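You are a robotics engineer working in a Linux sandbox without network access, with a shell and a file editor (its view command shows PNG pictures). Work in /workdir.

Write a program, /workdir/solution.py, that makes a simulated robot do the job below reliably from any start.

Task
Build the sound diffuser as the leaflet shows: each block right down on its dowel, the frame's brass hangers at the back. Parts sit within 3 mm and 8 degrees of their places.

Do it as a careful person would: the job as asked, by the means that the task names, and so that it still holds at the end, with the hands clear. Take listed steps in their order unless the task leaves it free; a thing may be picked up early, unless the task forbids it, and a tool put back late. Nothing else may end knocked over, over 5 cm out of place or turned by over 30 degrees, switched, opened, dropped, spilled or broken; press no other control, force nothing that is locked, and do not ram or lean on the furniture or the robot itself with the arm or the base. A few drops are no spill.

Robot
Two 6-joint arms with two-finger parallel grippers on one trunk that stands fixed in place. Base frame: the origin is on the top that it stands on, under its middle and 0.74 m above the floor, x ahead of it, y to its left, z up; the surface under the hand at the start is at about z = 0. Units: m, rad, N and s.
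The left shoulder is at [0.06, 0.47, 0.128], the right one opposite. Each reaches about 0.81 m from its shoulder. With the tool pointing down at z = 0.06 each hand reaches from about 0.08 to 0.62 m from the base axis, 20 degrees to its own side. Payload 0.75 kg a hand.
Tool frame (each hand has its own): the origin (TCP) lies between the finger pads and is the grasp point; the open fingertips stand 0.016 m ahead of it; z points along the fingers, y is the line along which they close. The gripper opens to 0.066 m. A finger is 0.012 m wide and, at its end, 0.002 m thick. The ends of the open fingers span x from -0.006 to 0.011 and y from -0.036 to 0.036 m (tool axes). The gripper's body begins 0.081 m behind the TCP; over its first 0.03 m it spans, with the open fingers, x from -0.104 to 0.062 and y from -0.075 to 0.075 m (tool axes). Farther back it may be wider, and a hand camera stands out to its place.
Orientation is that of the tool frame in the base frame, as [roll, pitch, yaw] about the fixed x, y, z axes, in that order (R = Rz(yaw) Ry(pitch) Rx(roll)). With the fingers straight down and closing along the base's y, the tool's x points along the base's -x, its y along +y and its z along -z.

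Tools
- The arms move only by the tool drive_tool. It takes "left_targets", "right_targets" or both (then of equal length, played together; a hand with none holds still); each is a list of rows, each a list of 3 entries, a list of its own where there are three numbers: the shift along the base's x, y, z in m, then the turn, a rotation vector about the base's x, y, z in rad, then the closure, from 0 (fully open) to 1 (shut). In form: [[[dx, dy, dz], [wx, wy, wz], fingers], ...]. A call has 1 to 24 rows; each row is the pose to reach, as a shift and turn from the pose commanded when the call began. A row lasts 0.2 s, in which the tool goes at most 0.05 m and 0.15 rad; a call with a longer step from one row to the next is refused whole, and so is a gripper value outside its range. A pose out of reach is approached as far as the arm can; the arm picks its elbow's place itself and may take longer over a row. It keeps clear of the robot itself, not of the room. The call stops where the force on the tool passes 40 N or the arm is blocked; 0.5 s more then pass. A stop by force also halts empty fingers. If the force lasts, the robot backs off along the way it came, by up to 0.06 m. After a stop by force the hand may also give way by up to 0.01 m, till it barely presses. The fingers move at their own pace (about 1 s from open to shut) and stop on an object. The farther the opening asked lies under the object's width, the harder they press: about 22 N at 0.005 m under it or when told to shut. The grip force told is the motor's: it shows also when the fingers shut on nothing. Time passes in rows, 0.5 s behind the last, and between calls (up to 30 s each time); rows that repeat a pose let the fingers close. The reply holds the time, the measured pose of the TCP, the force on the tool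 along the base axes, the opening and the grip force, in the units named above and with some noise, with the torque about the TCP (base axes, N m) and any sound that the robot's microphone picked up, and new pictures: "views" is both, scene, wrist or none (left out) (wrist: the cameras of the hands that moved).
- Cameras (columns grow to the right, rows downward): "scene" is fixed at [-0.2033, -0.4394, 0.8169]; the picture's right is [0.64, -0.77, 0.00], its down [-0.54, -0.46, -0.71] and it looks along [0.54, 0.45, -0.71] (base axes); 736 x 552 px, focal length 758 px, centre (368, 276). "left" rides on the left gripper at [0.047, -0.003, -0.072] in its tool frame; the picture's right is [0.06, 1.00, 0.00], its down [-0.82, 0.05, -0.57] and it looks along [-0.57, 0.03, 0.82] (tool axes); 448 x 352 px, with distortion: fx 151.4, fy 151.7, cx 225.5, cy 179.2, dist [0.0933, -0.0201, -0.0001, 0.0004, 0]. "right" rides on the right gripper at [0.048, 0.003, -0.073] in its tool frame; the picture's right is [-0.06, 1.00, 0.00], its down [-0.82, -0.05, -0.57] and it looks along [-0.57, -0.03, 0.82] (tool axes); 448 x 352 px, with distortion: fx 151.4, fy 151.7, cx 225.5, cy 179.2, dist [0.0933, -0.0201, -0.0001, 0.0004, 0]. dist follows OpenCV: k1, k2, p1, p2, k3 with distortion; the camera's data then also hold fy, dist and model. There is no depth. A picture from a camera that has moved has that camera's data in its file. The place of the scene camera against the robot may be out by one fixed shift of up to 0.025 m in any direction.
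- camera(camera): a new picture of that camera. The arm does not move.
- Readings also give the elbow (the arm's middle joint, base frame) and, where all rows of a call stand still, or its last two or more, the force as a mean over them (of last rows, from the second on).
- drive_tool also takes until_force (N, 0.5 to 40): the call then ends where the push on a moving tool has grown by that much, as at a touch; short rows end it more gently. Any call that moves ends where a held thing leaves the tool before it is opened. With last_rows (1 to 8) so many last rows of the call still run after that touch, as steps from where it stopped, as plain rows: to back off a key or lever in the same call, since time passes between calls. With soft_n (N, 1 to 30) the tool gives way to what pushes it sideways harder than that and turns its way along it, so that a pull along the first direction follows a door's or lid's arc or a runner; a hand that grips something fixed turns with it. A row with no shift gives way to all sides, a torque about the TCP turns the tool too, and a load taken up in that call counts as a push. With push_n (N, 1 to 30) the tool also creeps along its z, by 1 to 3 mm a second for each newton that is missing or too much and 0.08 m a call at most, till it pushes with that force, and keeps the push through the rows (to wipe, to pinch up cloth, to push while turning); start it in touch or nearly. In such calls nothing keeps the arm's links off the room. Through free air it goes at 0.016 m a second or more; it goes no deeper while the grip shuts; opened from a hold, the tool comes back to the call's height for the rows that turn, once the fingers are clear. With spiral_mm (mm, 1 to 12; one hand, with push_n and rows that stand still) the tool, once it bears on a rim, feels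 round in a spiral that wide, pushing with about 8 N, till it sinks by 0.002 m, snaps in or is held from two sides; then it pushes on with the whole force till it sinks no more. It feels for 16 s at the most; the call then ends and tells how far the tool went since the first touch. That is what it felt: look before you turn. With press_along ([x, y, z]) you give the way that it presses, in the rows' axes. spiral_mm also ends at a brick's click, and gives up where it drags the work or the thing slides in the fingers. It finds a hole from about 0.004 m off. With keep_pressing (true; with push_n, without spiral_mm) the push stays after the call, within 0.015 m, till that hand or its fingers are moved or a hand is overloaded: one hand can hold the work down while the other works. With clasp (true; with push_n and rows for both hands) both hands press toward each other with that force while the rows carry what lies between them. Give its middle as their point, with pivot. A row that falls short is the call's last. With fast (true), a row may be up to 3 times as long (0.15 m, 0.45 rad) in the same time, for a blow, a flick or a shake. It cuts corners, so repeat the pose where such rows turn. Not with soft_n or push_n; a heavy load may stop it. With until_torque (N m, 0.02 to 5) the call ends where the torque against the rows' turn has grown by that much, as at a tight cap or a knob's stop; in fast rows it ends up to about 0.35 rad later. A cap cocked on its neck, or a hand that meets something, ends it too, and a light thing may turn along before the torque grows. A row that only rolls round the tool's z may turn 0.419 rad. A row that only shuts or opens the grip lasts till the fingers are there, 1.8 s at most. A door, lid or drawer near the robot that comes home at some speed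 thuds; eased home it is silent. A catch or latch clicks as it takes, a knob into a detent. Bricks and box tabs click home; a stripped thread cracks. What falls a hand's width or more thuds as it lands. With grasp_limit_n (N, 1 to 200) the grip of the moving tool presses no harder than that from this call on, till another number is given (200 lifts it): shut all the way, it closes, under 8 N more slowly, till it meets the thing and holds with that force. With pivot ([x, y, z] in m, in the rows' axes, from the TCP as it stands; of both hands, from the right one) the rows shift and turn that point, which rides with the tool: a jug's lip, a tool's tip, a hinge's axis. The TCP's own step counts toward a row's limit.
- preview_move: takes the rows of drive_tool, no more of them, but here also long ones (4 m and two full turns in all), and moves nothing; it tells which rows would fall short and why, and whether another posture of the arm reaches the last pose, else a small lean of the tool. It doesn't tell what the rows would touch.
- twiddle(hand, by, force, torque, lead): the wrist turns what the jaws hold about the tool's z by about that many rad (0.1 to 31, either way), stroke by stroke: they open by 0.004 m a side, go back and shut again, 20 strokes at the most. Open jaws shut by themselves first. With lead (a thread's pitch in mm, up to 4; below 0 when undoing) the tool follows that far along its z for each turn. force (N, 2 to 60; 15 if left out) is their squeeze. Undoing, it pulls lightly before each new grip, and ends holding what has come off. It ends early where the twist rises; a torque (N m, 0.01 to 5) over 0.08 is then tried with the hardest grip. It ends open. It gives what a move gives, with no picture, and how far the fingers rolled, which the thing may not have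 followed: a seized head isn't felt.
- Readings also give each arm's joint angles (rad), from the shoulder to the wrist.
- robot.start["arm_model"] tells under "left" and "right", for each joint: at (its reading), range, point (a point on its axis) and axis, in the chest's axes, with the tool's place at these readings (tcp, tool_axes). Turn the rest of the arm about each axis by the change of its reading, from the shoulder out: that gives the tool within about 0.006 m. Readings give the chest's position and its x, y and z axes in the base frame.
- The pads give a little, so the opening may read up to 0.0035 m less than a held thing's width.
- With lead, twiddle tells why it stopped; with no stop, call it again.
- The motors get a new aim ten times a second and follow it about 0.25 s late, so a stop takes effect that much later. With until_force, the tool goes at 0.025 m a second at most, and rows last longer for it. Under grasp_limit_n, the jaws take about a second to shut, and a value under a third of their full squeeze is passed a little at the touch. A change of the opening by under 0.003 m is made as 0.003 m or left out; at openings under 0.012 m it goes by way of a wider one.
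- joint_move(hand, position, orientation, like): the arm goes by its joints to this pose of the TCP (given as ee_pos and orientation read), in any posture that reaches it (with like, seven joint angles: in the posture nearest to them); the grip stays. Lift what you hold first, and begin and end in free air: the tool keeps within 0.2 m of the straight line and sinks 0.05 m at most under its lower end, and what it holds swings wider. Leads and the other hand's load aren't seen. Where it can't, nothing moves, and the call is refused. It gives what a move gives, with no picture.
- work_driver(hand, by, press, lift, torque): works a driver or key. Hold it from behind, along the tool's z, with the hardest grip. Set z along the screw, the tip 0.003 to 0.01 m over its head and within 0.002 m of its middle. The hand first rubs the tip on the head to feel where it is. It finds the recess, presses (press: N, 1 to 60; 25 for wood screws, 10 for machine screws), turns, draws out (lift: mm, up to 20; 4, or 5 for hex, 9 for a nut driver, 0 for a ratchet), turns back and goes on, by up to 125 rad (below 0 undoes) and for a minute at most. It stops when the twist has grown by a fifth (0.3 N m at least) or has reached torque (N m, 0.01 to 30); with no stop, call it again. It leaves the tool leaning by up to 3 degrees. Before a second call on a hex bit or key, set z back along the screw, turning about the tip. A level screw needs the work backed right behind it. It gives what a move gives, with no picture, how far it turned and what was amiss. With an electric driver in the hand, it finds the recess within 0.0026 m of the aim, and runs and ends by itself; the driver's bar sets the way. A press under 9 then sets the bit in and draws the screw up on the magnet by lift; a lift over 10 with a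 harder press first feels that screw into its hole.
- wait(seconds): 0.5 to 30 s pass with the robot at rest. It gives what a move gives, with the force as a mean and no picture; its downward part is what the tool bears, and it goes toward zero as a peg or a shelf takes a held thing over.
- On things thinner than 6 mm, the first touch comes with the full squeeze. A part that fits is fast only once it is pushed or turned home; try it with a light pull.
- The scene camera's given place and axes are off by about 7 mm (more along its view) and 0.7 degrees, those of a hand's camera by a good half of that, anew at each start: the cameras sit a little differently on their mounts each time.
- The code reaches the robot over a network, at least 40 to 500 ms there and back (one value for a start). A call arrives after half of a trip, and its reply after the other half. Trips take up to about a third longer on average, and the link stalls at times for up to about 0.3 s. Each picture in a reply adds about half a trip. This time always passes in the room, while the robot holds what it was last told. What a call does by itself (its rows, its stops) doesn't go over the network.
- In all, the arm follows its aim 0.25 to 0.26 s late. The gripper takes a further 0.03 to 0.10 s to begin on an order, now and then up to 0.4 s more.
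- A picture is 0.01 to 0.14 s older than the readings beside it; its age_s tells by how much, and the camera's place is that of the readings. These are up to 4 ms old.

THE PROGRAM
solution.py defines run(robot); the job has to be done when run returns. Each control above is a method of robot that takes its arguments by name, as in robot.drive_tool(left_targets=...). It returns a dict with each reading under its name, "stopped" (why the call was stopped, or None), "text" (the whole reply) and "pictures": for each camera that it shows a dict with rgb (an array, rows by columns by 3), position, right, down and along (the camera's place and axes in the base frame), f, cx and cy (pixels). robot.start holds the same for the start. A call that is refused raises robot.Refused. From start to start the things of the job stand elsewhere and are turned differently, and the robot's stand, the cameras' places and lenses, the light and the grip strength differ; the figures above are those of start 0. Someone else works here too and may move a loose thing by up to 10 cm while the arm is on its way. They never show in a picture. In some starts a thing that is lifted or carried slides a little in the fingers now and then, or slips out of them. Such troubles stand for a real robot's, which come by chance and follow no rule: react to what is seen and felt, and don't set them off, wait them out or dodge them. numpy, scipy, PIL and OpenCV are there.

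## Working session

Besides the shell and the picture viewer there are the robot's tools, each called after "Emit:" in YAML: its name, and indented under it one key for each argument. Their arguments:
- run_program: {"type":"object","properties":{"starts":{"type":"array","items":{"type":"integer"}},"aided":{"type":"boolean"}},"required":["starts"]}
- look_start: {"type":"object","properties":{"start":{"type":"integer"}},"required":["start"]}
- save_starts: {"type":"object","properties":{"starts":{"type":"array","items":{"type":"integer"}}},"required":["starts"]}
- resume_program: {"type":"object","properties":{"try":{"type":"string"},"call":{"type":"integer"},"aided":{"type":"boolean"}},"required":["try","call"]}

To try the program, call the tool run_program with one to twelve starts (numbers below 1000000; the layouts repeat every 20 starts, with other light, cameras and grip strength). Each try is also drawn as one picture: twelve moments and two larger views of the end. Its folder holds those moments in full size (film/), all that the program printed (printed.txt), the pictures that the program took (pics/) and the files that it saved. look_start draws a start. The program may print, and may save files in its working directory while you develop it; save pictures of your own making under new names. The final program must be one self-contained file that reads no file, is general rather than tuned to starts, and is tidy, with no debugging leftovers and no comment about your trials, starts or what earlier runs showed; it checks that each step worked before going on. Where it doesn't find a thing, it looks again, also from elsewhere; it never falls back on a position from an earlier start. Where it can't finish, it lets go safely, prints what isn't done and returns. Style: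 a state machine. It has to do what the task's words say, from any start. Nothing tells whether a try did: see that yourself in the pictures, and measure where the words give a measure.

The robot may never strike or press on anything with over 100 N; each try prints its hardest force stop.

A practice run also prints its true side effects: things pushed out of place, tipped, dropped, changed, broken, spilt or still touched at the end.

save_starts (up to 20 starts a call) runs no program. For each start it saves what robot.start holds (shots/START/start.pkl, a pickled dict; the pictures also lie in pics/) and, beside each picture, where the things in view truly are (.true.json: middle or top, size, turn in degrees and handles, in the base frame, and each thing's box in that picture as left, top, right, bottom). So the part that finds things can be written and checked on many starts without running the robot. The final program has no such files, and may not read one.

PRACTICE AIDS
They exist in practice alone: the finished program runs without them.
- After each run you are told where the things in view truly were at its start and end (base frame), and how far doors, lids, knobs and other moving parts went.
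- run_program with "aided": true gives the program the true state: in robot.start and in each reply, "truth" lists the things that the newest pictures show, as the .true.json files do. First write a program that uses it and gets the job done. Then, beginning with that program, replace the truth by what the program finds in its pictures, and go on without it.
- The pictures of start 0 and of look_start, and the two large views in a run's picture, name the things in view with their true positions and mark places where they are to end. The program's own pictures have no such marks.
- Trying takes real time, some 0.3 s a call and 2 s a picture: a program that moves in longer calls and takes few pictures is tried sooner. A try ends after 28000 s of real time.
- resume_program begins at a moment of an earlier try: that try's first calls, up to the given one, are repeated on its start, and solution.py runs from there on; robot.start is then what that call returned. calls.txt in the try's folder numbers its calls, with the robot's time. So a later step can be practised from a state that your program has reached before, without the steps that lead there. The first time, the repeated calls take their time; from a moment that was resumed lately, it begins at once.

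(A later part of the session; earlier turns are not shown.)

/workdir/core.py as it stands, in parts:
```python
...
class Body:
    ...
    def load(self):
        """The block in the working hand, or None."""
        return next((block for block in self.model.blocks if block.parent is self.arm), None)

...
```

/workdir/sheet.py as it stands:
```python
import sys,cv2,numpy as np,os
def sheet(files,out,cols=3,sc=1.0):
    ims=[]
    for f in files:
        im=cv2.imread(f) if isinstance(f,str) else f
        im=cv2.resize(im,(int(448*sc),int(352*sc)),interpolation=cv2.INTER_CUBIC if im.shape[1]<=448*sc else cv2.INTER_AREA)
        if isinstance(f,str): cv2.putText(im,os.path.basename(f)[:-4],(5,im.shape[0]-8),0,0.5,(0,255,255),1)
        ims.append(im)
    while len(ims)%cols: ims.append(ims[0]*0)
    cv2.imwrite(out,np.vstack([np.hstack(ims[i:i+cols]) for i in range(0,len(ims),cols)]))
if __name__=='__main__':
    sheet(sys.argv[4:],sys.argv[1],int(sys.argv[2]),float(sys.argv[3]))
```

```bash
cd /workdir; python3 brief.py $(ls -d runs/024*) | sed 's/!!bring dropped//' | cut -c1-290
```

```text
runs/024_start28
  c13 t53 R S [ 240 -255 6] -> (2, 5) l15 d160 DROP S 3 16 [ 235 -194 141]  n 8 F 7.1 m 98
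  c35 t100 R S [ 245 -185 5] -> (1, 4) l15 d195 DROP S 10 17 [281 2 140]  n 8 F 7.1 m 99
  c58 t151 R S [265 -54 1] -> (0, 3) l22 d160 !!approach block is wrong way round n 3 F 7.5 m 98
  c63 t166 L S [249 374 3] -> (1, 0) l15 d160 DROP S 4 16 [232 332 110]  n 9 F 5.0 m 98
  c96 t241 !!choose no arm gets at short block n 4 F 5.7 m 92
  c101 t256 R S [265 -54 3] -> (0, 3) l22 d160 !!approach block is wrong way round n 3 F 7.6 m 98
  c105 t268 !!choose no arm gets at short block n 2 F 7.6 m 97
  c108 t277 R S [264 -54 4] -> (0, 3) l22 d160 !!approach block is wrong way round n 3 F 8.0 m 94
  c112 t289 !!choose no arm gets at short block n 2 F 7.5 m 95
  c115 t298 R S [265 -54 3] -> (0, 3) l22 d160 !!approach block is wrong way round n 3 F 7.0 m 94
  c119 t310 !!choose no arm gets at short block n 2 F 6.6 m 87
  c122 t320 R S [265 -54 3] -> (0, 3) l22 d160 !!approach block is wrong way round n 3 F 7.0 m 97
  seats 4 worst [0.4, 0.7, 0.9, 0.6, 0.8, 0.4] Fmax 15.7 min* [79, 83, 83] == finish call 125 t 328 real 396 cpu 68
runs/024_start29
  c15 t60 R S [ 256 -243 6] -> (2, 5) l15 d160 !!grasp block is not between fingers n 5 F 7.2 m 5
  c21 t74 R S [ 258 -174 5] -> (2, 5) l15 d160 !!approach another block is not where it was n 4 F 7.4 m 98
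  c37 t118 R S [ 259 -104 4] -> (1, 4) l15 d195 DROP S 5 15 [263 -68 198]  n 7 F 7.3 m 96
  c60 t175 R S [ 281 -230 5] -> (0, 3) l22 d160 DROP S 9 16 [335 20 156]  ex S [402 -67 120] ex S [241 -45 22] ex S [248 -38 66] n 14 F 7.5 m 7
  c76 t237 R S [ 177 -156 4] -> (0, 3) l22 d160 !!approach block is wrong way round n 3 F 7.4 m 95
  c92 t280 L S [263 307 3] -> (2, 2) l15 d195 DROP S 4 10 [271 148 103]  n 9 F 4.5 m 64
  c103 t309 L S [257 285 8] -> (2, 2) l15 d195 !!approach block is not where it was n 5 F 3.7 m 54
  c109 t329 L S [258 288 6] -> (2, 2) l15 d195 !!grasp block is not between fingers n 6 F 4.3 m 48
  c116 t350 L S [257 283 9] -> (2, 2) l15 d195 !!grasp block is not between fingers n 6 F 3.4 m 39
  c123 t371 L S [257 283 9] -> (2, 2) l15 d195 !!grasp block is not between fingers n 6 F 4.1 m 40
  c130 t392 L S [257 283 9] -> (2, 2) l15 d195 !!approach block is not where it was n 5 F 5.2 m 56
  c136 t414 L S [258 288 5] -> (2, 2) l15 d195 !!approach block is not where it was n 6 F 5.1 m 54
  c143 t438 L S [258 289 5] -> (2, 2) l15 d195 !!grasp block is not between fingers n 5 F 4.2 m 32
  c149 t456 L S [257 286 7] -> (2, 2) l15 d195 !!approach block is not where it was n 5 F 3.2 m 54
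  c155 t478 L S [259 290 -1] -> (2, 2) l15 d195 !!approach block is not where it was n 5 F 4.3 m 54
  c161 t496 L S [258 288 4] -> (2, 2) l15 d195 !!approach block is not where it was ex S [258 289 14] FOUND [258 286 23] axis [-0.03 0.22 0.97] n 7 F 3.4 m 34
  c180 t557 R S [ 178 -156 30] -> [150 -15 19] l140 d153 n 9 F 6.4 m 80
  c193 t597 L S [150 -15 19] -> [150 0 0] l40 d147 n 10 F 8.0 m 80
  c307 t888 L L [402 317 3] -> (0, 2) l0 d270 !!bring block is not in fingers as it was !!insert block is not in fingers as it was !!insert block is not in fingers as it was stow !!release block is not where it was put n 19 F 5.5 m 17
  c346 t1004 R L [ 317 -105 3] -> (1, 5) l15 d270 DROP L 4 16 [ 286 -103 218]  ex L [ 291 -170 19] FOUND [ 290 -170 22] axis [-0.17 -0.99 0 ] n 10 F 6.6 m 96
  c374 t1085 R L [ 296 -130 22] -> [150 0 0] l50 d489 n 8 F 4.2 m 98
  c385 t1117 R L [150 1 0] -> (2, 3) l30 d160 DROP L 7 10 [271 79 177]  ex L [187 59 47] ex L [321 137 118] ex L [184 49 40] FOUND [160 46 18] axis [-1 -0.09 -0 ] n 13 F 6.6 m 83
  c400 t1174 L L [200 50 19] -> [90 0 19] l80 d341 n 8 F 11.4 m 91
  c412 t1214 R L [90 -1 19] -> [130 0 0] l40 d597 n 10 F 6.1 m 88
  c444 t1312 R X [ 398 -244 4] -> (0, 4) l30 d270 DROP X 5 15 [ 350 -112 255]  ex X [ 423 -108 149] ex X [509 -91 102] ex X [321 -31 145] ex X [525 -49 69] ex X [513 -65 102] ex X [ 429 -100 125] ex X [ 321 -367 52] ex X [ 298 -366 55] ex X [ 311 -426 16] FOUND [ 312 -427 18] axis [-0.06 1
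  c508 t1501 L X [398 389 3] -> (2, 1) l15 d270 DROP X 5 11 [286 195 225]  n 8 F 4.4 m 85
  c536 t1566 R X [ 315 -479 18] -> [150 0 0] l50 d507 n 9 F 5.3 m 79
  seats 18 worst [1.5, 1.0, 0.7, 0.7, 0.9, 0.5] Fmax 13.7 min* [5, 7, 17] == finish call 568 t 1655 real 2093 cpu 285
runs/024_start30
  c14 t57 turn_frame n 18 F 8.1 m 0
  c35 t107 L S [250 383 4] -> (1, 0) l15 d160 DROP S 5 16 [237 326 114]  n 8 F 4.5 m 97
  c58 t166 L S [256 314 4] -> (2, 2) l15 d195 DROP S 5 9 [257 142 83]  ex S [258 -24 32] ex S [330 -29 24] ex S [305 -3 57] n 12 F 7.8 m 95
  c97 t273 R S [ 250 -238 4] -> (1, 4) l22 d195 DROP S 2 15 [ 260 -162 152]  n 10 F 8.3 m 84
  c162 t421 R M [ 323 -236 4] -> (2, 4) l22 d160 DROP M 5 15 [281 -92 191]  n 7 F 8.1 m 97
  c217 t551 L M [327 317 4] -> (1, 3) l15 d160 DROP M 5 16 [286 243 178]  ex M [306 301 34] FOUND [305 299 35] axis [0.07 0.26 0.96] n 9 F 4.2 m 89
  c265 t671 L L [396 322 3] -> (0, 2) l0 d270 !!bring block is not in fingers as it was ok n 18 F 10.5 m 61
  c285 t726 R L [321 -96 4] -> (1, 5) l15 d270 DROP L 3 10 [293 -33 217]  n 9 F 8.3 m 82
  c312 t791 R L [ 394 -165 4] -> (2, 3) l30 d160 DROP L 4 20 [ 360 -145 219]  n 7 F 8.4 m 98
  c338 t854 R X [390 -95 4] -> (0, 4) l30 d270 DROP X 8 11 [335 58 218]  ex X [429 32 66] FOUND [476 14 18] axis [ 0.01 -1 0 ] n 9 F 7.1 m 93
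  c367 t928 L X [390 463 3] -> (0, 0) l15 d270 DROP X 2 16 [391 462 217]  ex X [473 450 33] FOUND [479 447 24] axis [ 0.84 -0.53 -0.1 ] n 10 F 5.2 m 89
  c396 t1011 L X [434 475 29] -> [130 0 0] l60 d613 n 9 F 4.1 m 92
  c408 t1050 L X [130 0 -0] -> (2, 1) l15 d270 DROP X 5 15 [195 163 242]  ex X [114 134 56] ex X [274 181 149] ex X [ 81 137 17] FOUND [ 80 136 20] axis [-0.94 0.34 0 ] n 13 F 4.0 m 61
  c423 t1110 L X [129 118 20] -> [130 0 0] l50 d507 n 9 F 5.2 m 73
  c435 t1146 L X [130 -1 0] -> (2, 1) l15 d270 ok n 35 F 13.3 m 86
  c473 t1230 R X [476 66 18] -> [130 52 19] l70 d153 !!approach block is not where it was ex X [460 4 11] FOUND [458 4 18] axis [ 0.17 -0.99 -0 ] n 9 F 9.2 m 26
  c483 t1283 L X [449 56 19] -> [130 -52 19] l110 d440 n 10 F 10.0 m 86
  c497 t1330 L X [131 -52 19] -> [130 0 0] l50 d182 n 10 F 5.1 m 77
  seats 18 worst [1.3, 1.1, 0.7, 1.0, 0.8, 0.7] Fmax 16.7 min* [26, 61, 61] == finish call 534 t 1426 real 1884 cpu 245
runs/024_start34
  c25 t80 R S [ 218 -204 5] -> (1, 4) l8 d195 DROP S 5 17 [ 229 -143 161]  n 8 F 7.8 m 98
  c52 t145 R S [ 221 -135 5] -> (0, 3) l15 d160 DROP S 5 16 [249 -77 173]  n 7 F 8.2 m 94
  c74 t196 L S [213 327 3] -> (1, 0) l15 d160 DROP S 9 16 [244 203 111]  ex S [180 337 19] ex S [340 203 34] ex S [302 202 47] ex S [276 47 57] ex S [350 202 33] ex S [184 335 23] FOUND [182 335 25] axis [-0.24 0.01 -0.97] n 19 F 5.7 m 57
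  c106 t306 L S [186 335 40] -> [130 15 19] l140 d153 n 8 F 6.9 m 59
  c117 t334 R S [130 14 19] -> [130 0 0] l40 d147 n 10 F 8.3 m 79
  c131 t376 !!choose left arm was stopped: stopped in row 5 (left hand): n 3 F 4.7 m 0
  c135 t389 R S [130 2 1] -> (2, 2) l22 d160 !!grasp fingers have missed block n 7 F 7.1 m 30
  c146 t428 R S [119 1 1] -> (2, 2) l22 d160 !!approach block is not where it was n 7 F 6.7 m 16
  c173 t522 R M [ 282 -279 4] -> (0, 5) l8 d270 !!grasp block is not in fingers as it was !!press block is not in fingers as it was !!bring block is not in fingers as it was stow !!bring block is not in fingers as it was stow !!bring block is not in fingers as it was let_go n 30 F 7.2 m 1
  c208 t626 R M [ 286 -210 4] -> (0, 5) l8 d270 !!approach block is not where it was n 5 F 5.3 m 7
  c214 t647 R M [ 293 -203 5] -> (0, 5) l30 d270 !!press frame is not where it was !!press frame is not where it was !!insert frame is not where it was stow n 52 F 10.0 m 88
  seats 5 worst [0.6, 0.7, 0.8, 0.7, 0.6, 1.9] Fmax 16.4 min* [1, 7, 16] == finish call 269 t 778 real 914 cpu 139
```

```bash
cd /workdir; sed -n '/== choose call 15 /,/== choose call 21 /p' runs/024_start29/log.txt | cut -c1-170 | head -24; sed -n '/== choose call 307 /,/== stow/p' runs/024_start29/log.txt | grep "WATCH\|SETB\|==" | cut -c1-210; cd runs/024_start29; python3 ../../sheet.py ../../v/a.png 2 1 o_016.jpg o_018.jpg o_312.jpg o_313.jpg
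```

```text
== choose call 15 t 60 real 73 cpu 18
   plan right short [ 256. -243.    6.] -> (2, 5) lean 15 tip 16.0
== approach call 15 t 60 real 73 cpu 19
   16 t63 r at [ 258 -242   95] err [0.4 1.0 1.6|0.1 0.1 -0.1] F [2.7 3.9 0.6] op 60.1
   16 WATCH cam [-2.0 -2.5 -0.2|-0.0 0.3 0.0] fr [-0.2 -0.2] 0 x98 s100 l89 m100 s95 l95 m98 g95 *s9 
   16 WATCH cam [0.1 0.1 0.2|-0.0 0.1 -0.0] fr [0. 0.] 0 x98 s100 l90 m100 s97 l95 m99 *s100 g95 
      hole short [None, np.False_] False
== grasp call 16 t 63 real 77 cpu 19
   17 t66 r at [ 267 -236   69] err [-0.6 -0.3 0.2|-0.1 0.1 0.1] F [-1.8 -3.9  0.8] op 60.1
   18 t67 r at [ 267 -236   39] err [0.3 0.2 0.1|0.0 -0.0 0.3] F [0.  1.3 1.2] op 60.1
   18 WATCH cam [-0.6 -0.9 1.0|0.0 0.0 0.0] fr [-0.2 -0.2] 0 x98 s99 l93 m100 s92 m92 g84 *s5 
   SETBACK grasp the block is not between the fingers
== recover call 18 t 67 real 81 cpu 20
   20 t72 r at [ 268 -237  170] err [0.1 -0.4 1.0|0.2 -0.2 0.1] F [ 0.6  0.3 -2.9] op 63.9 C
   21 t74 r at [276 -41 250] err [-0.4 0.3 0.4|0.0 -0.4 0.1] F [-3.1 -7.2 -4.1] op 63.9
   21 WATCH cam [1.4 1.6 -0.1|0.2 -0.0 -0.1] fr [1.8 2.5] 92 F92 x68 m98 s98 l99 x100 s97 m98 x85 s68 l83 m98 g89 *s16 
== search call 21 t 74 real 89 cpu 22
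   lost 0 frame [310.83  97.3   -0.26] -93.43483678481834 fixtures [array([566.56, 125.21, -22.5 ]), array([200., 780.,   0.]), array([ 200. , -649.8,    0. ])]
== choose call 21 t 74 real 89 cpu 22
== choose call 307 t 888 real 1025 cpu 153
== approach call 307 t 888 real 1026 cpu 154
   308 WATCH cam [-0.5 -0.4 1.9|0.1 0.1 0.1] fr [-0.1  0.4] 86 F91 x89 M88 L80 S95 *l84 M84 M67 x96 l78 M85 S100 g94 
== grasp call 308 t 894 real 1033 cpu 154
   310 WATCH cam [0.1 -0.1 0.1|0.1 0.1 -0.0] fr [0.  0.3] 83 F87 x100 S94 *l82 M65 x100 g100 
   312 WATCH cam [-0.1 -0.2 0.5|0.1 -0.0 -0.0] fr [0. 0.] 90 F98 x94 M94 *l84 M83 M77 x100 S100 held [0.0 -0.3 -0.3|0.5 0.3 -0.6]
== bring call 312 t 902 real 1042 cpu 155
   313 WATCH cam [0.3 -0.1 -0.0|0.0 0.0 0.0] fr [0.1 0.1] 84 F80 M96 L83 M86 S85 *l68 x97 M88 l100 x92 l94 M91 held [0.1 -0.1 0.1|0.1 0.1 0.1]
   313 WATCH cam [0.0 -0.0 -0.0|-0.0 0.0 -0.0] fr [ 0. -0.] 71 F68 M49 L83 M90 S85 *l46 x97 M88 l100 x92 l94 M91 S0 held [0.9 -1.1 0.9|0.9 1.2 0.8]
   SETBACK bring the block is not in the fingers as it was
== recover call 313 t 906 real 1047 cpu 156
   314 WATCH cam [-0.0 -0.8 0.2|-0.0 -0.1 -0.1] fr [ 0.4 -0.9] 80 F74 x83 M72 L66 S77 x98 M95 S90 *l50 x97 S89 l97 M97 x91 S98 l100 M99 M0 S32 held [-0.1 -0.3 -0.3|0.2 -0.2 0.2]
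== bring call 314 t 911 real 1055 cpu 158
   315 WATCH cam [-0.6 0.1 -0.2|0.3 -0.2 0.1] fr [-0.4  0.3] 76 F78 x100 M100 *l59 S96 M98 S96 M96 M18 S23 held [0.5 -0.1 -0.1|-0.1 0.1 0.1]
   315 WATCH cam [-0.2 -0.1 0.0|0.0 -0.0 0.0] fr [ 0. -0.] 76 F78 x100 M100 *l66 S96 M99 S96 M96 M18 S23 held [0.2 0.2 0.1|-0.1 0.1 -0.1]
== insert call 315 t 918 real 1064 cpu 159
   316 WATCH cam [-0.2 -0.1 0.1|0.0 -0.1 -0.0] fr [-0.  -0.2] 78 F78 x89 S84 M97 S94 M99 S86 M97 M14 *l43 S0 held [-0.0 -0.0 -0.0|0.0 -0.0 0.0]
   SETBACK insert the block is not in the fingers as it was
== recover call 316 t 921 real 1069 cpu 160
   317 WATCH cam [-0.0 -0.4 0.2|-0.0 -0.1 -0.1] fr [ 0.3 -0.7] 80 F70 x82 M69 L68 S79 x95 M97 S92 *l72 x97 S90 l96 M97 x94 S99 l100 M98 S46 M1 held [5.0 0.4 0.9|-0.3 3.6 0.9]
== bring call 317 t 926 real 1077 cpu 162
   318 WATCH cam [-0.3 -0.1 -0.3|0.3 -0.2 0.1] fr [-0.4  0.3] 80 F75 x92 M97 *l75 S97 M99 S96 M96 M23 S34 held [2.1 -0.2 0.2|0.0 1.4 0.8]
== insert call 318 t 933 real 1085 cpu 162
   319 WATCH cam [-0.4 -0.0 -0.2|0.0 -0.0 0.0] fr [0.2 0. ] 78 F75 x100 M100 *l51 S95 M97 S98 M97 M40 S31 held [-1.7 -0.5 -0.1|0.4 -1.2 0.6]
   SETBACK insert the block is not in the fingers as it was
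== recover call 319 t 936 real 1089 cpu 163
== stow call 319 t 936 real 1089 cpu 163
```

View /workdir/v/a.png

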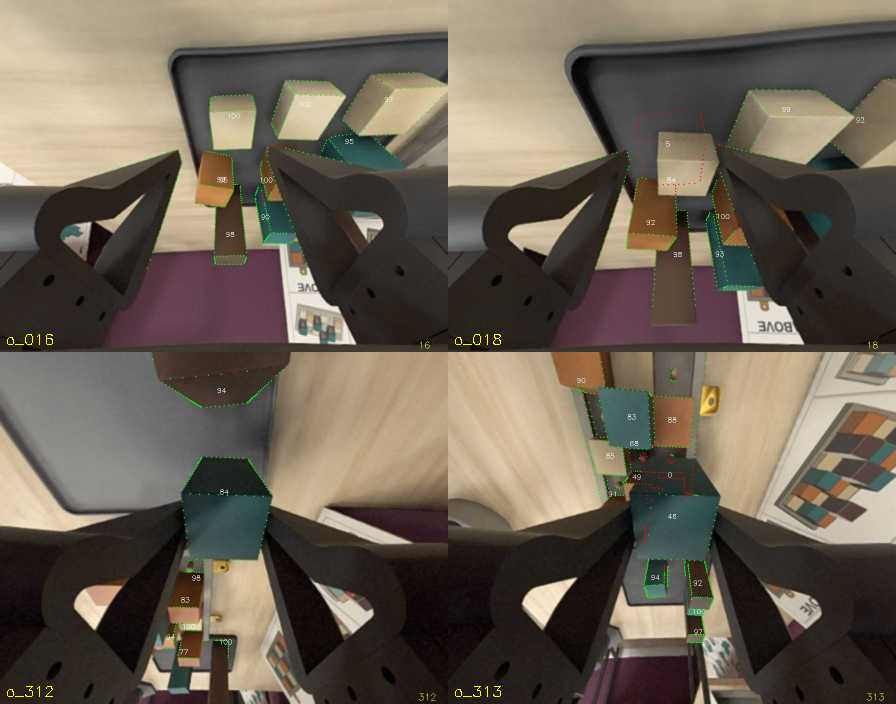

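```bash
cd /workdir; python3 - <<'EOF'
import pickle
c=pickle.load(open('runs/024_start29/calls.pkl','rb'))
for n in (12,13,14,15,16,18,21,22,23,24):
    print(n,c[n][2]['time_s'],[(t['centre'],t['yaw']) for t in c[n][2].get('truth',[]) if t['name'][0]=='s' and t['centre'][1]<-.2])
EOF
sed -n '/== release call 1[23][0-9] /,/== choose call 146 /p' runs/024_start34/log.txt | cut -c1-200 | head -48
```

```text
12 49.6 []
13 53.5 []
14 57.2 []
15 59.8 []
16 63.2 []
18 67.3 []
21 74.5 []
22 80.0 []
23 81.8 []
24 83.9 []
== release call 129 t 373 real 464 cpu 83
   131 t376 r at [129  -7  68] err [-0.4 0.1 0.3|0.1 0.1 -0.2] F [-0.1  0.5 -4.3] op 45.4
   131 WATCH cam [0.6 -1.3 0.6|0.0 0.0 0.1] fr [ 0.1 -1.4] 89 F88 *s100 S87 S100 S81 g98 
      misfit [-0.3 1.6 0.6|-0.5 -0.1 0.7] aim []
   truth [0.123, 0.005, 0.015] yaw 1.0 tilt 0 est-true [-0.1 -1.8  0.6] frame [0.28, 0.06, 0.016] -90.0
== choose call 131 t 376 real 467 cpu 83
   STOPPED 132 stopped in row 5 (left hand): the force on the tool passed its limit at 57 N (the readings are from after the stop) (hand on the other arm); the commanded pose is now the measured one
   132 t380 l at [235 -51 119] err [-35.3 -470.6 -130.8|-29.8 -59.1 -77.5] F [ 2.  -3.5 -1.3] op 45.4
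   SETBACK choose the left arm was stopped: stopped in row 5 (left hand): the force on the tool passed its limit at 57 N (the readings are from after the stop) (hand on the other arm); the commanded p
== recover call 132 t 380 real 471 cpu 84
   134 t383 l at [237 -45 167] err [1.3 4.3 -3.3|-0.5 -0.4 -0.3] F [-0.6 -0.8 -2.9] op 49.3 C
   135 t389 l at [280  83 243] err [-3.9 5.4 -7.4|-1.5 0.8 -0.6] F [-4.2  4.7 -3. ] op 49.3
   135 WATCH cam [1.1 -0.9 -0.2|0.0 -0.1 0.0] fr [ 1.4 -0.8] 78 F74 x64 m100 l96 x88 m94 S66 l91 x88 m82 S99 l85 m97 x97 S77 l92 S98 g96 
== search call 135 t 389 real 480 cpu 86
   lost 0 frame [274.08  58.92  -0.54] -89.77367079524068 fixtures [array([501.78, 132.51, -22.5 ]), array([200., 730.,   0.]), array([ 200., -650.,    0.])]
== choose call 135 t 389 real 480 cpu 86
   136 t395 l at [265 422 236] err [-4.0 0.9 -13.4|0.4 -0.8 0.4] F [ 3.2 -1.   2.3] op 49.3
   plan right short [130.   2.   1.] -> (2, 2) lean 22 tip 16.0
== approach call 136 t 395 real 485 cpu 86
   138 t409 r at [149 -21  62] err [19.1 -24.2 -25.4|-4.7 3.1 -7.4] F [-0.1  0.3  2. ] op 57.2
   138 WATCH cam [1.2 -0.6 0.8|-0.1 0.1 -0.0] fr [-0.2 -0.2] 0 F85 *s84 g100 
      hole short [None, None] None
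== grasp call 138 t 409 real 498 cpu 89
   139 t411 r at [153 -22  42] err [22.5 -23.4 -22.2|-4.3 2.7 -6.1] F [-1.  -1.5  1.8] op 57.2
   140 t412 r at [144 -15  22] err [13.8 -17.2 -12.8|-2.7 1.6 -3.8] F [-1.7 -5.6  3.5] op 57.2
   140 WATCH cam [0.3 0.0 -0.3|-0.0 0.1 0.0] fr [-0. -0.] 0 F81 g96 *s30 
   140 WATCH cam [0.0 0.0 0.0|0.0 0.0 0.0] fr [-0. -0.] 0 F81 *s84 g95 
   141 t415 r at [129 -13  24] err [9.8 -14.5 -10.9|-2.8 0.7 -2.8] F [-1.4 -7.1  0.8] op 57.2
   SETBACK grasp the fingers have missed the block
== recover call 142 t 416 real 506 cpu 90
   144 t420 r at [146 -48 158] err [8.5 -17.1 -11.7|-2.6 0.6 -3.0] F [-0.4  0.3 -4. ] op 44.3 C
   146 t428 r at [247 -38 239] err [8.1 -16.8 -10.8|2.4 -5.5 -4.8] F [-1.7 -4.  -3.4] op 44.3
   146 WATCH cam [0.4 1.0 0.4|-0.1 -0.0 -0.1] fr [0.7 0.7] 93 F90 l96 x92 m98 S90 x88 S100 l100 m97 S96 l99 m98 S100 
== search call 146 t 428 real 516 cpu 92
   lost 0 frame [273.64  58.81  -0.55] -89.8394375965746 fixtures [array([501.78, 132.51, -22.5 ]), array([200., 730.,   0.]), array([ 200., -650.,    0.])]
== choose call 146 t 428 real 516 cpu 92
```

```bash
cd /workdir; sed -n '/== release call 11[0-9] /,/== choose call 131 /p' runs/024_start34/log.txt | grep -v "WATCH\|misfit\|truth" | cut -c1-160; python3 - <<'EOF'
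import pickle
c=pickle.load(open('runs/024_start34/calls.pkl','rb'))
for n in range(116,133):
    r=c[n][2]; print(n,list(c[n][1])[0][:5],r['left_ee_pos'],r['right_ee_pos'],r['stopped'] and r['stopped'][:30])
EOF
```

```text
== release call 115 t 331 real 411 cpu 75
   117 t334 l at [129   4  78] err [0.3 -2.2 4.0|-0.4 0.1 0.3] F [ 0.9 -2.2 -1.1] op 45.4
== choose call 117 t 334 real 415 cpu 75
   119 t340 l at [218  15 140] err [-52.3 -404.8 -110.5|-32.2 -49.0 -70.7] F [ 0.  -0.6 -0.8] op 45.4
   plan right short [130.  14.  19.] -> [130.   0.   0.] lean 40 tip 14.7
== approach call 119 t 340 real 422 cpu 77
   120 t345 r at [133  -8  86] err [2.4 -0.7 1.4|0.2 0.0 0.0] F [0.2 1.1 0.7] op 48.2
      hole short [None, np.False_] False
== grasp call 120 t 345 real 427 cpu 77
   121 t347 r at [130  -7  60] err [0.6 0.1 0.8|0.0 -0.0 -0.1] F [ 0.  -0.2  1.6] op 48.2
   122 t349 r at [130  -7  29] err [0.5 -0.3 0.0|0.0 0.1 -0.1] F [-0.2  0.4  2. ] op 48.2
   124 t353 r at [131  -5  62] err [1.6 1.4 2.3|0.1 -0.1 -0.6] F [ 1.2 -0.6 -2.8] op 37.1
== bring call 124 t 353 real 436 cpu 78
   126 t367 r at [129  -8  48] err [-1.9 -0.6 -1.1|0.0 -0.2 0.3] F [0.2 0.8 1.7] op 37.1
== set_down call 126 t 367 real 456 cpu 83
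   127 t369 r at [129  -8  32] err [-0.9 1.2 0.3|-0.1 -0.1 0.2] F [-1.   0.8  1.3] op 37.1
   128 t371 r at [131 -10  31] err [0.7 -0.4 -0.4|-0.2 -0.1 -0.2] F [ 0.7  3.  -1.3] op 37.1
   129 t373 r at [130  -6  26] err [0.2 3.2 5.4|0.9 -0.3 0.3] F [-0.2 -1.5  8.3] op 37.1 C
== release call 129 t 373 real 464 cpu 83
   131 t376 r at [129  -7  68] err [-0.4 0.1 0.3|0.1 0.1 -0.2] F [-0.1  0.5 -4.3] op 45.4
== choose call 131 t 376 real 467 cpu 83
116 left_ [0.1241, 0.0095, 0.0262] [0.2583, -0.4229, 0.2487] None
117 left_ [0.1259, 0.0061, 0.0761] [0.2583, -0.4229, 0.2487] None
118 left_ [0.2146, 0.0149, 0.1394] [0.2583, -0.4229, 0.2487] None
119 left_ [0.2147, 0.0147, 0.1398] [0.2583, -0.4229, 0.2487] None
120 right [0.2151, 0.0141, 0.1419] [0.1271, -0.0074, 0.0873] None
121 right [0.2154, 0.0138, 0.1425] [0.1282, -0.0001, 0.0659] None
122 right [0.2154, 0.0137, 0.1429] [0.131, 0.0005, 0.0366] None
123 right [0.2154, 0.0138, 0.1435] [0.1315, 0.001, 0.0375] None
124 right [0.2154, 0.0137, 0.1439] [0.13, 0.0011, 0.0683] None
125 right [0.2155, 0.0133, 0.1455] [0.1085, -0.0607, 0.2312] None
126 right [0.2155, 0.0132, 0.1459] [0.125, -0.0141, 0.0435] None
127 right [0.2154, 0.013, 0.1462] [0.1239, -0.0108, 0.0283] None
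128 right [0.2155, 0.013, 0.1464] [0.1252, -0.0107, 0.0277] None
129 right [0.2155, 0.013, 0.1466] [0.1246, -0.0051, 0.0244] None
130 right [0.2155, 0.013, 0.1467] [0.1243, -0.0063, 0.0212] None
131 right [0.2156, 0.013, 0.1467] [0.1255, -0.0114, 0.062] None
132 left_ [0.2297, -0.0521, 0.1209] [0.144, -0.0329, 0.0445] stopped in row 5 (left hand): 
```

```bash
cd /workdir; python3 - <<'EOF'
import pickle,numpy as np
np.set_printoptions(precision=3,suppress=True,linewidth=200)
c=pickle.load(open('runs/024_start34/calls.pkl','rb'))
for n in (117,118,119):
    r=c[n][2]; print(n,[l[:330] for l in r['text'].split('\n') if not l.startswith(('left_','right_','chest','time','truth','pict'))][:3],r['left_joint angles'])
t=c[118][1]['left_targets']; print(np.array([a+b for a,b,_ in t])[::2])
import glob,collections,re
cnt=collections.Counter()
for f in glob.glob('runs/019*/calls.pkl')+glob.glob('runs/02*/calls.pkl'):
    for n,k in enumerate(pickle.load(open(f,'rb'))[1:]):
        for l in k[2]['text'].split('\n'):
            if not l.startswith(('left_','right_','chest','time','truth','pict')): cnt[re.sub(r'[-\d.]+','#',l)[:150]]+=1
for k,v in cnt.most_common(14): print(v,k)
EOF
```

```text
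117 ["left joints allow a turn about the tool's z of: [4.363, -1.745]"] [1.365, 0.152, 0.0, 2.176, -1.482, -0.154, 1.293]
118 ['left hand out of reach, approached as far as the arm can: row 6 (row 6: joint 4 at its end (1 is at the shoulder); short by 0.02 m and 0.07 rad)', "left joints allow a turn about the tool's z of: [5.934, -1.92]"] [1.241, 0.038, 0.0, 2.142, -2.073, -0.007, 1.923]
119 ["left joints allow a turn about the tool's z of: [5.934, -6.109]"] [1.241, 0.037, 0.0, 2.142, -2.073, -0.007, 1.923]
[[-0.    -0.002  0.013 -0.008  0.002  0.002]
 [ 0.013 -0.002  0.03  -0.03  -0.015  0.042]
 [ 0.07   0.006  0.055 -0.074 -0.075  0.22 ]
 [ 0.141  0.027  0.091 -0.153 -0.161  0.452]
 [ 0.203  0.069  0.117 -0.15  -0.226  0.69 ]
 [ 0.253  0.128  0.135 -0.102 -0.267  0.933]
 [ 0.285  0.199  0.147 -0.004 -0.267  1.175]
 [ 0.294  0.274  0.15   0.14  -0.204  1.396]
 [ 0.278  0.341  0.148  0.313 -0.065  1.563]
 [ 0.241  0.39   0.146  0.484  0.153  1.645]
 [ 0.191  0.414  0.149  0.613  0.419  1.616]
 [ 0.147  0.419  0.161  0.666  0.639  1.506]]
4474 left joints allow a turn about the tool's z of: [#, #]
4330 right joints allow a turn about the tool's z of: [#, #]
140 stops so far: #, the hardest at # N
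9 heard: thud
2 stopped in row # (right hand): the held thing left the tool; the commanded pose is now the measured one
1 heard: thud, thud
1 right hand out of reach, approached as far as the arm can: row # (row #: the arm would meet the robot's body; short by # m and # rad)
1 stopped in row # (left hand): the held thing left the tool; the commanded pose is now the measured one
1 left hand out of reach, approached as far as the arm can: row # (row #: joint # at its end (# is at the shoulder); short by # m and # rad)
1 left hand out of reach, approached as far as the arm can: row # (row #: the arm would meet the other arm; short by # m and # rad)
1 stopped in row # (left hand): the force on the tool passed its limit at # N (the readings are from after the stop) (hand on the other arm); the comman
1 left hand out of reach, approached as far as the arm can: row # (row #: the arm can't take that pose from this posture; short by # m and # rad)
```

```bash
cd /workdir; ls; wc -l src/*; cat build.py; cat cfg.py; cat ed.py
```

```text
a2.py
a3.py
b1.py
brief.py
build.py
c1.py
cal0.py
cal1.py
cal2.py
cap.py
cfg.py
col0.py
core.py
dbg.py
dev.py
e1.py
e2.py
e3.py
e4.py
e5.py
ed.py
exp1.py
exp2.py
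exp3.py
exp4.py
exp5.py
exp6.py
exp7.py
exp8.py
f1.py
f2.py
f3.py
f4.py
fake.py
fing.pkl
h1.py
h2.py
init.pkl
ins.py
jl.py
k2.py
k3.py
kin0.py
kin1.py
lag.py
lag2.py
lag3.py
ld.py
lf.py
m2.py
mont.py
mv.py
pics
poses.pkl
rp.py
runs
s1.py
s2.py
s3.py
s4.py
sheet.py
shots
solution.py
src
src_v1
start0
t1.py
t2.py
t3.py
t4.py
t5.py
t6.py
t7.py
t8.py
t9.py
v
zoom.py
   121 src/00_head.py
   183 src/10_things.py
   192 src/20_picture.py
   193 src/30_arm.py
   237 src/40_filter.py
   318 src/50_search.py
   217 src/60_room.py
   165 src/70_body.py
   500 src/80_job.py
  2126 total
import glob,sys
parts=sorted(glob.glob('/workdir/src/[0-9]*.py'))
core=''.join(open(p).read() for p in parts)
open('/workdir/core.py','w').write(core)
if len(sys.argv)>1:
    extra=''.join(open(f).read() for f in sys.argv[1:] if f!='final')
    open('/workdir/solution.py','w').write(core+extra)
PATIENCE=12
def sub(path, old, new, count=1):
    path='/workdir/src/'+path if path[0].isdigit() else path
    t=open(path).read()
    assert old in t, (path, old[:60])
    open(path,'w').write(t.replace(old,new,count))
def cut(path,a,b,new):
    path='/workdir/src/'+path if path[0].isdigit() else path
    t=open(path).read(); i=t.index(a); j=t.index(b,i) if b else len(t)
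    open(path,'w').write(t[:i]+new+t[j:])
```

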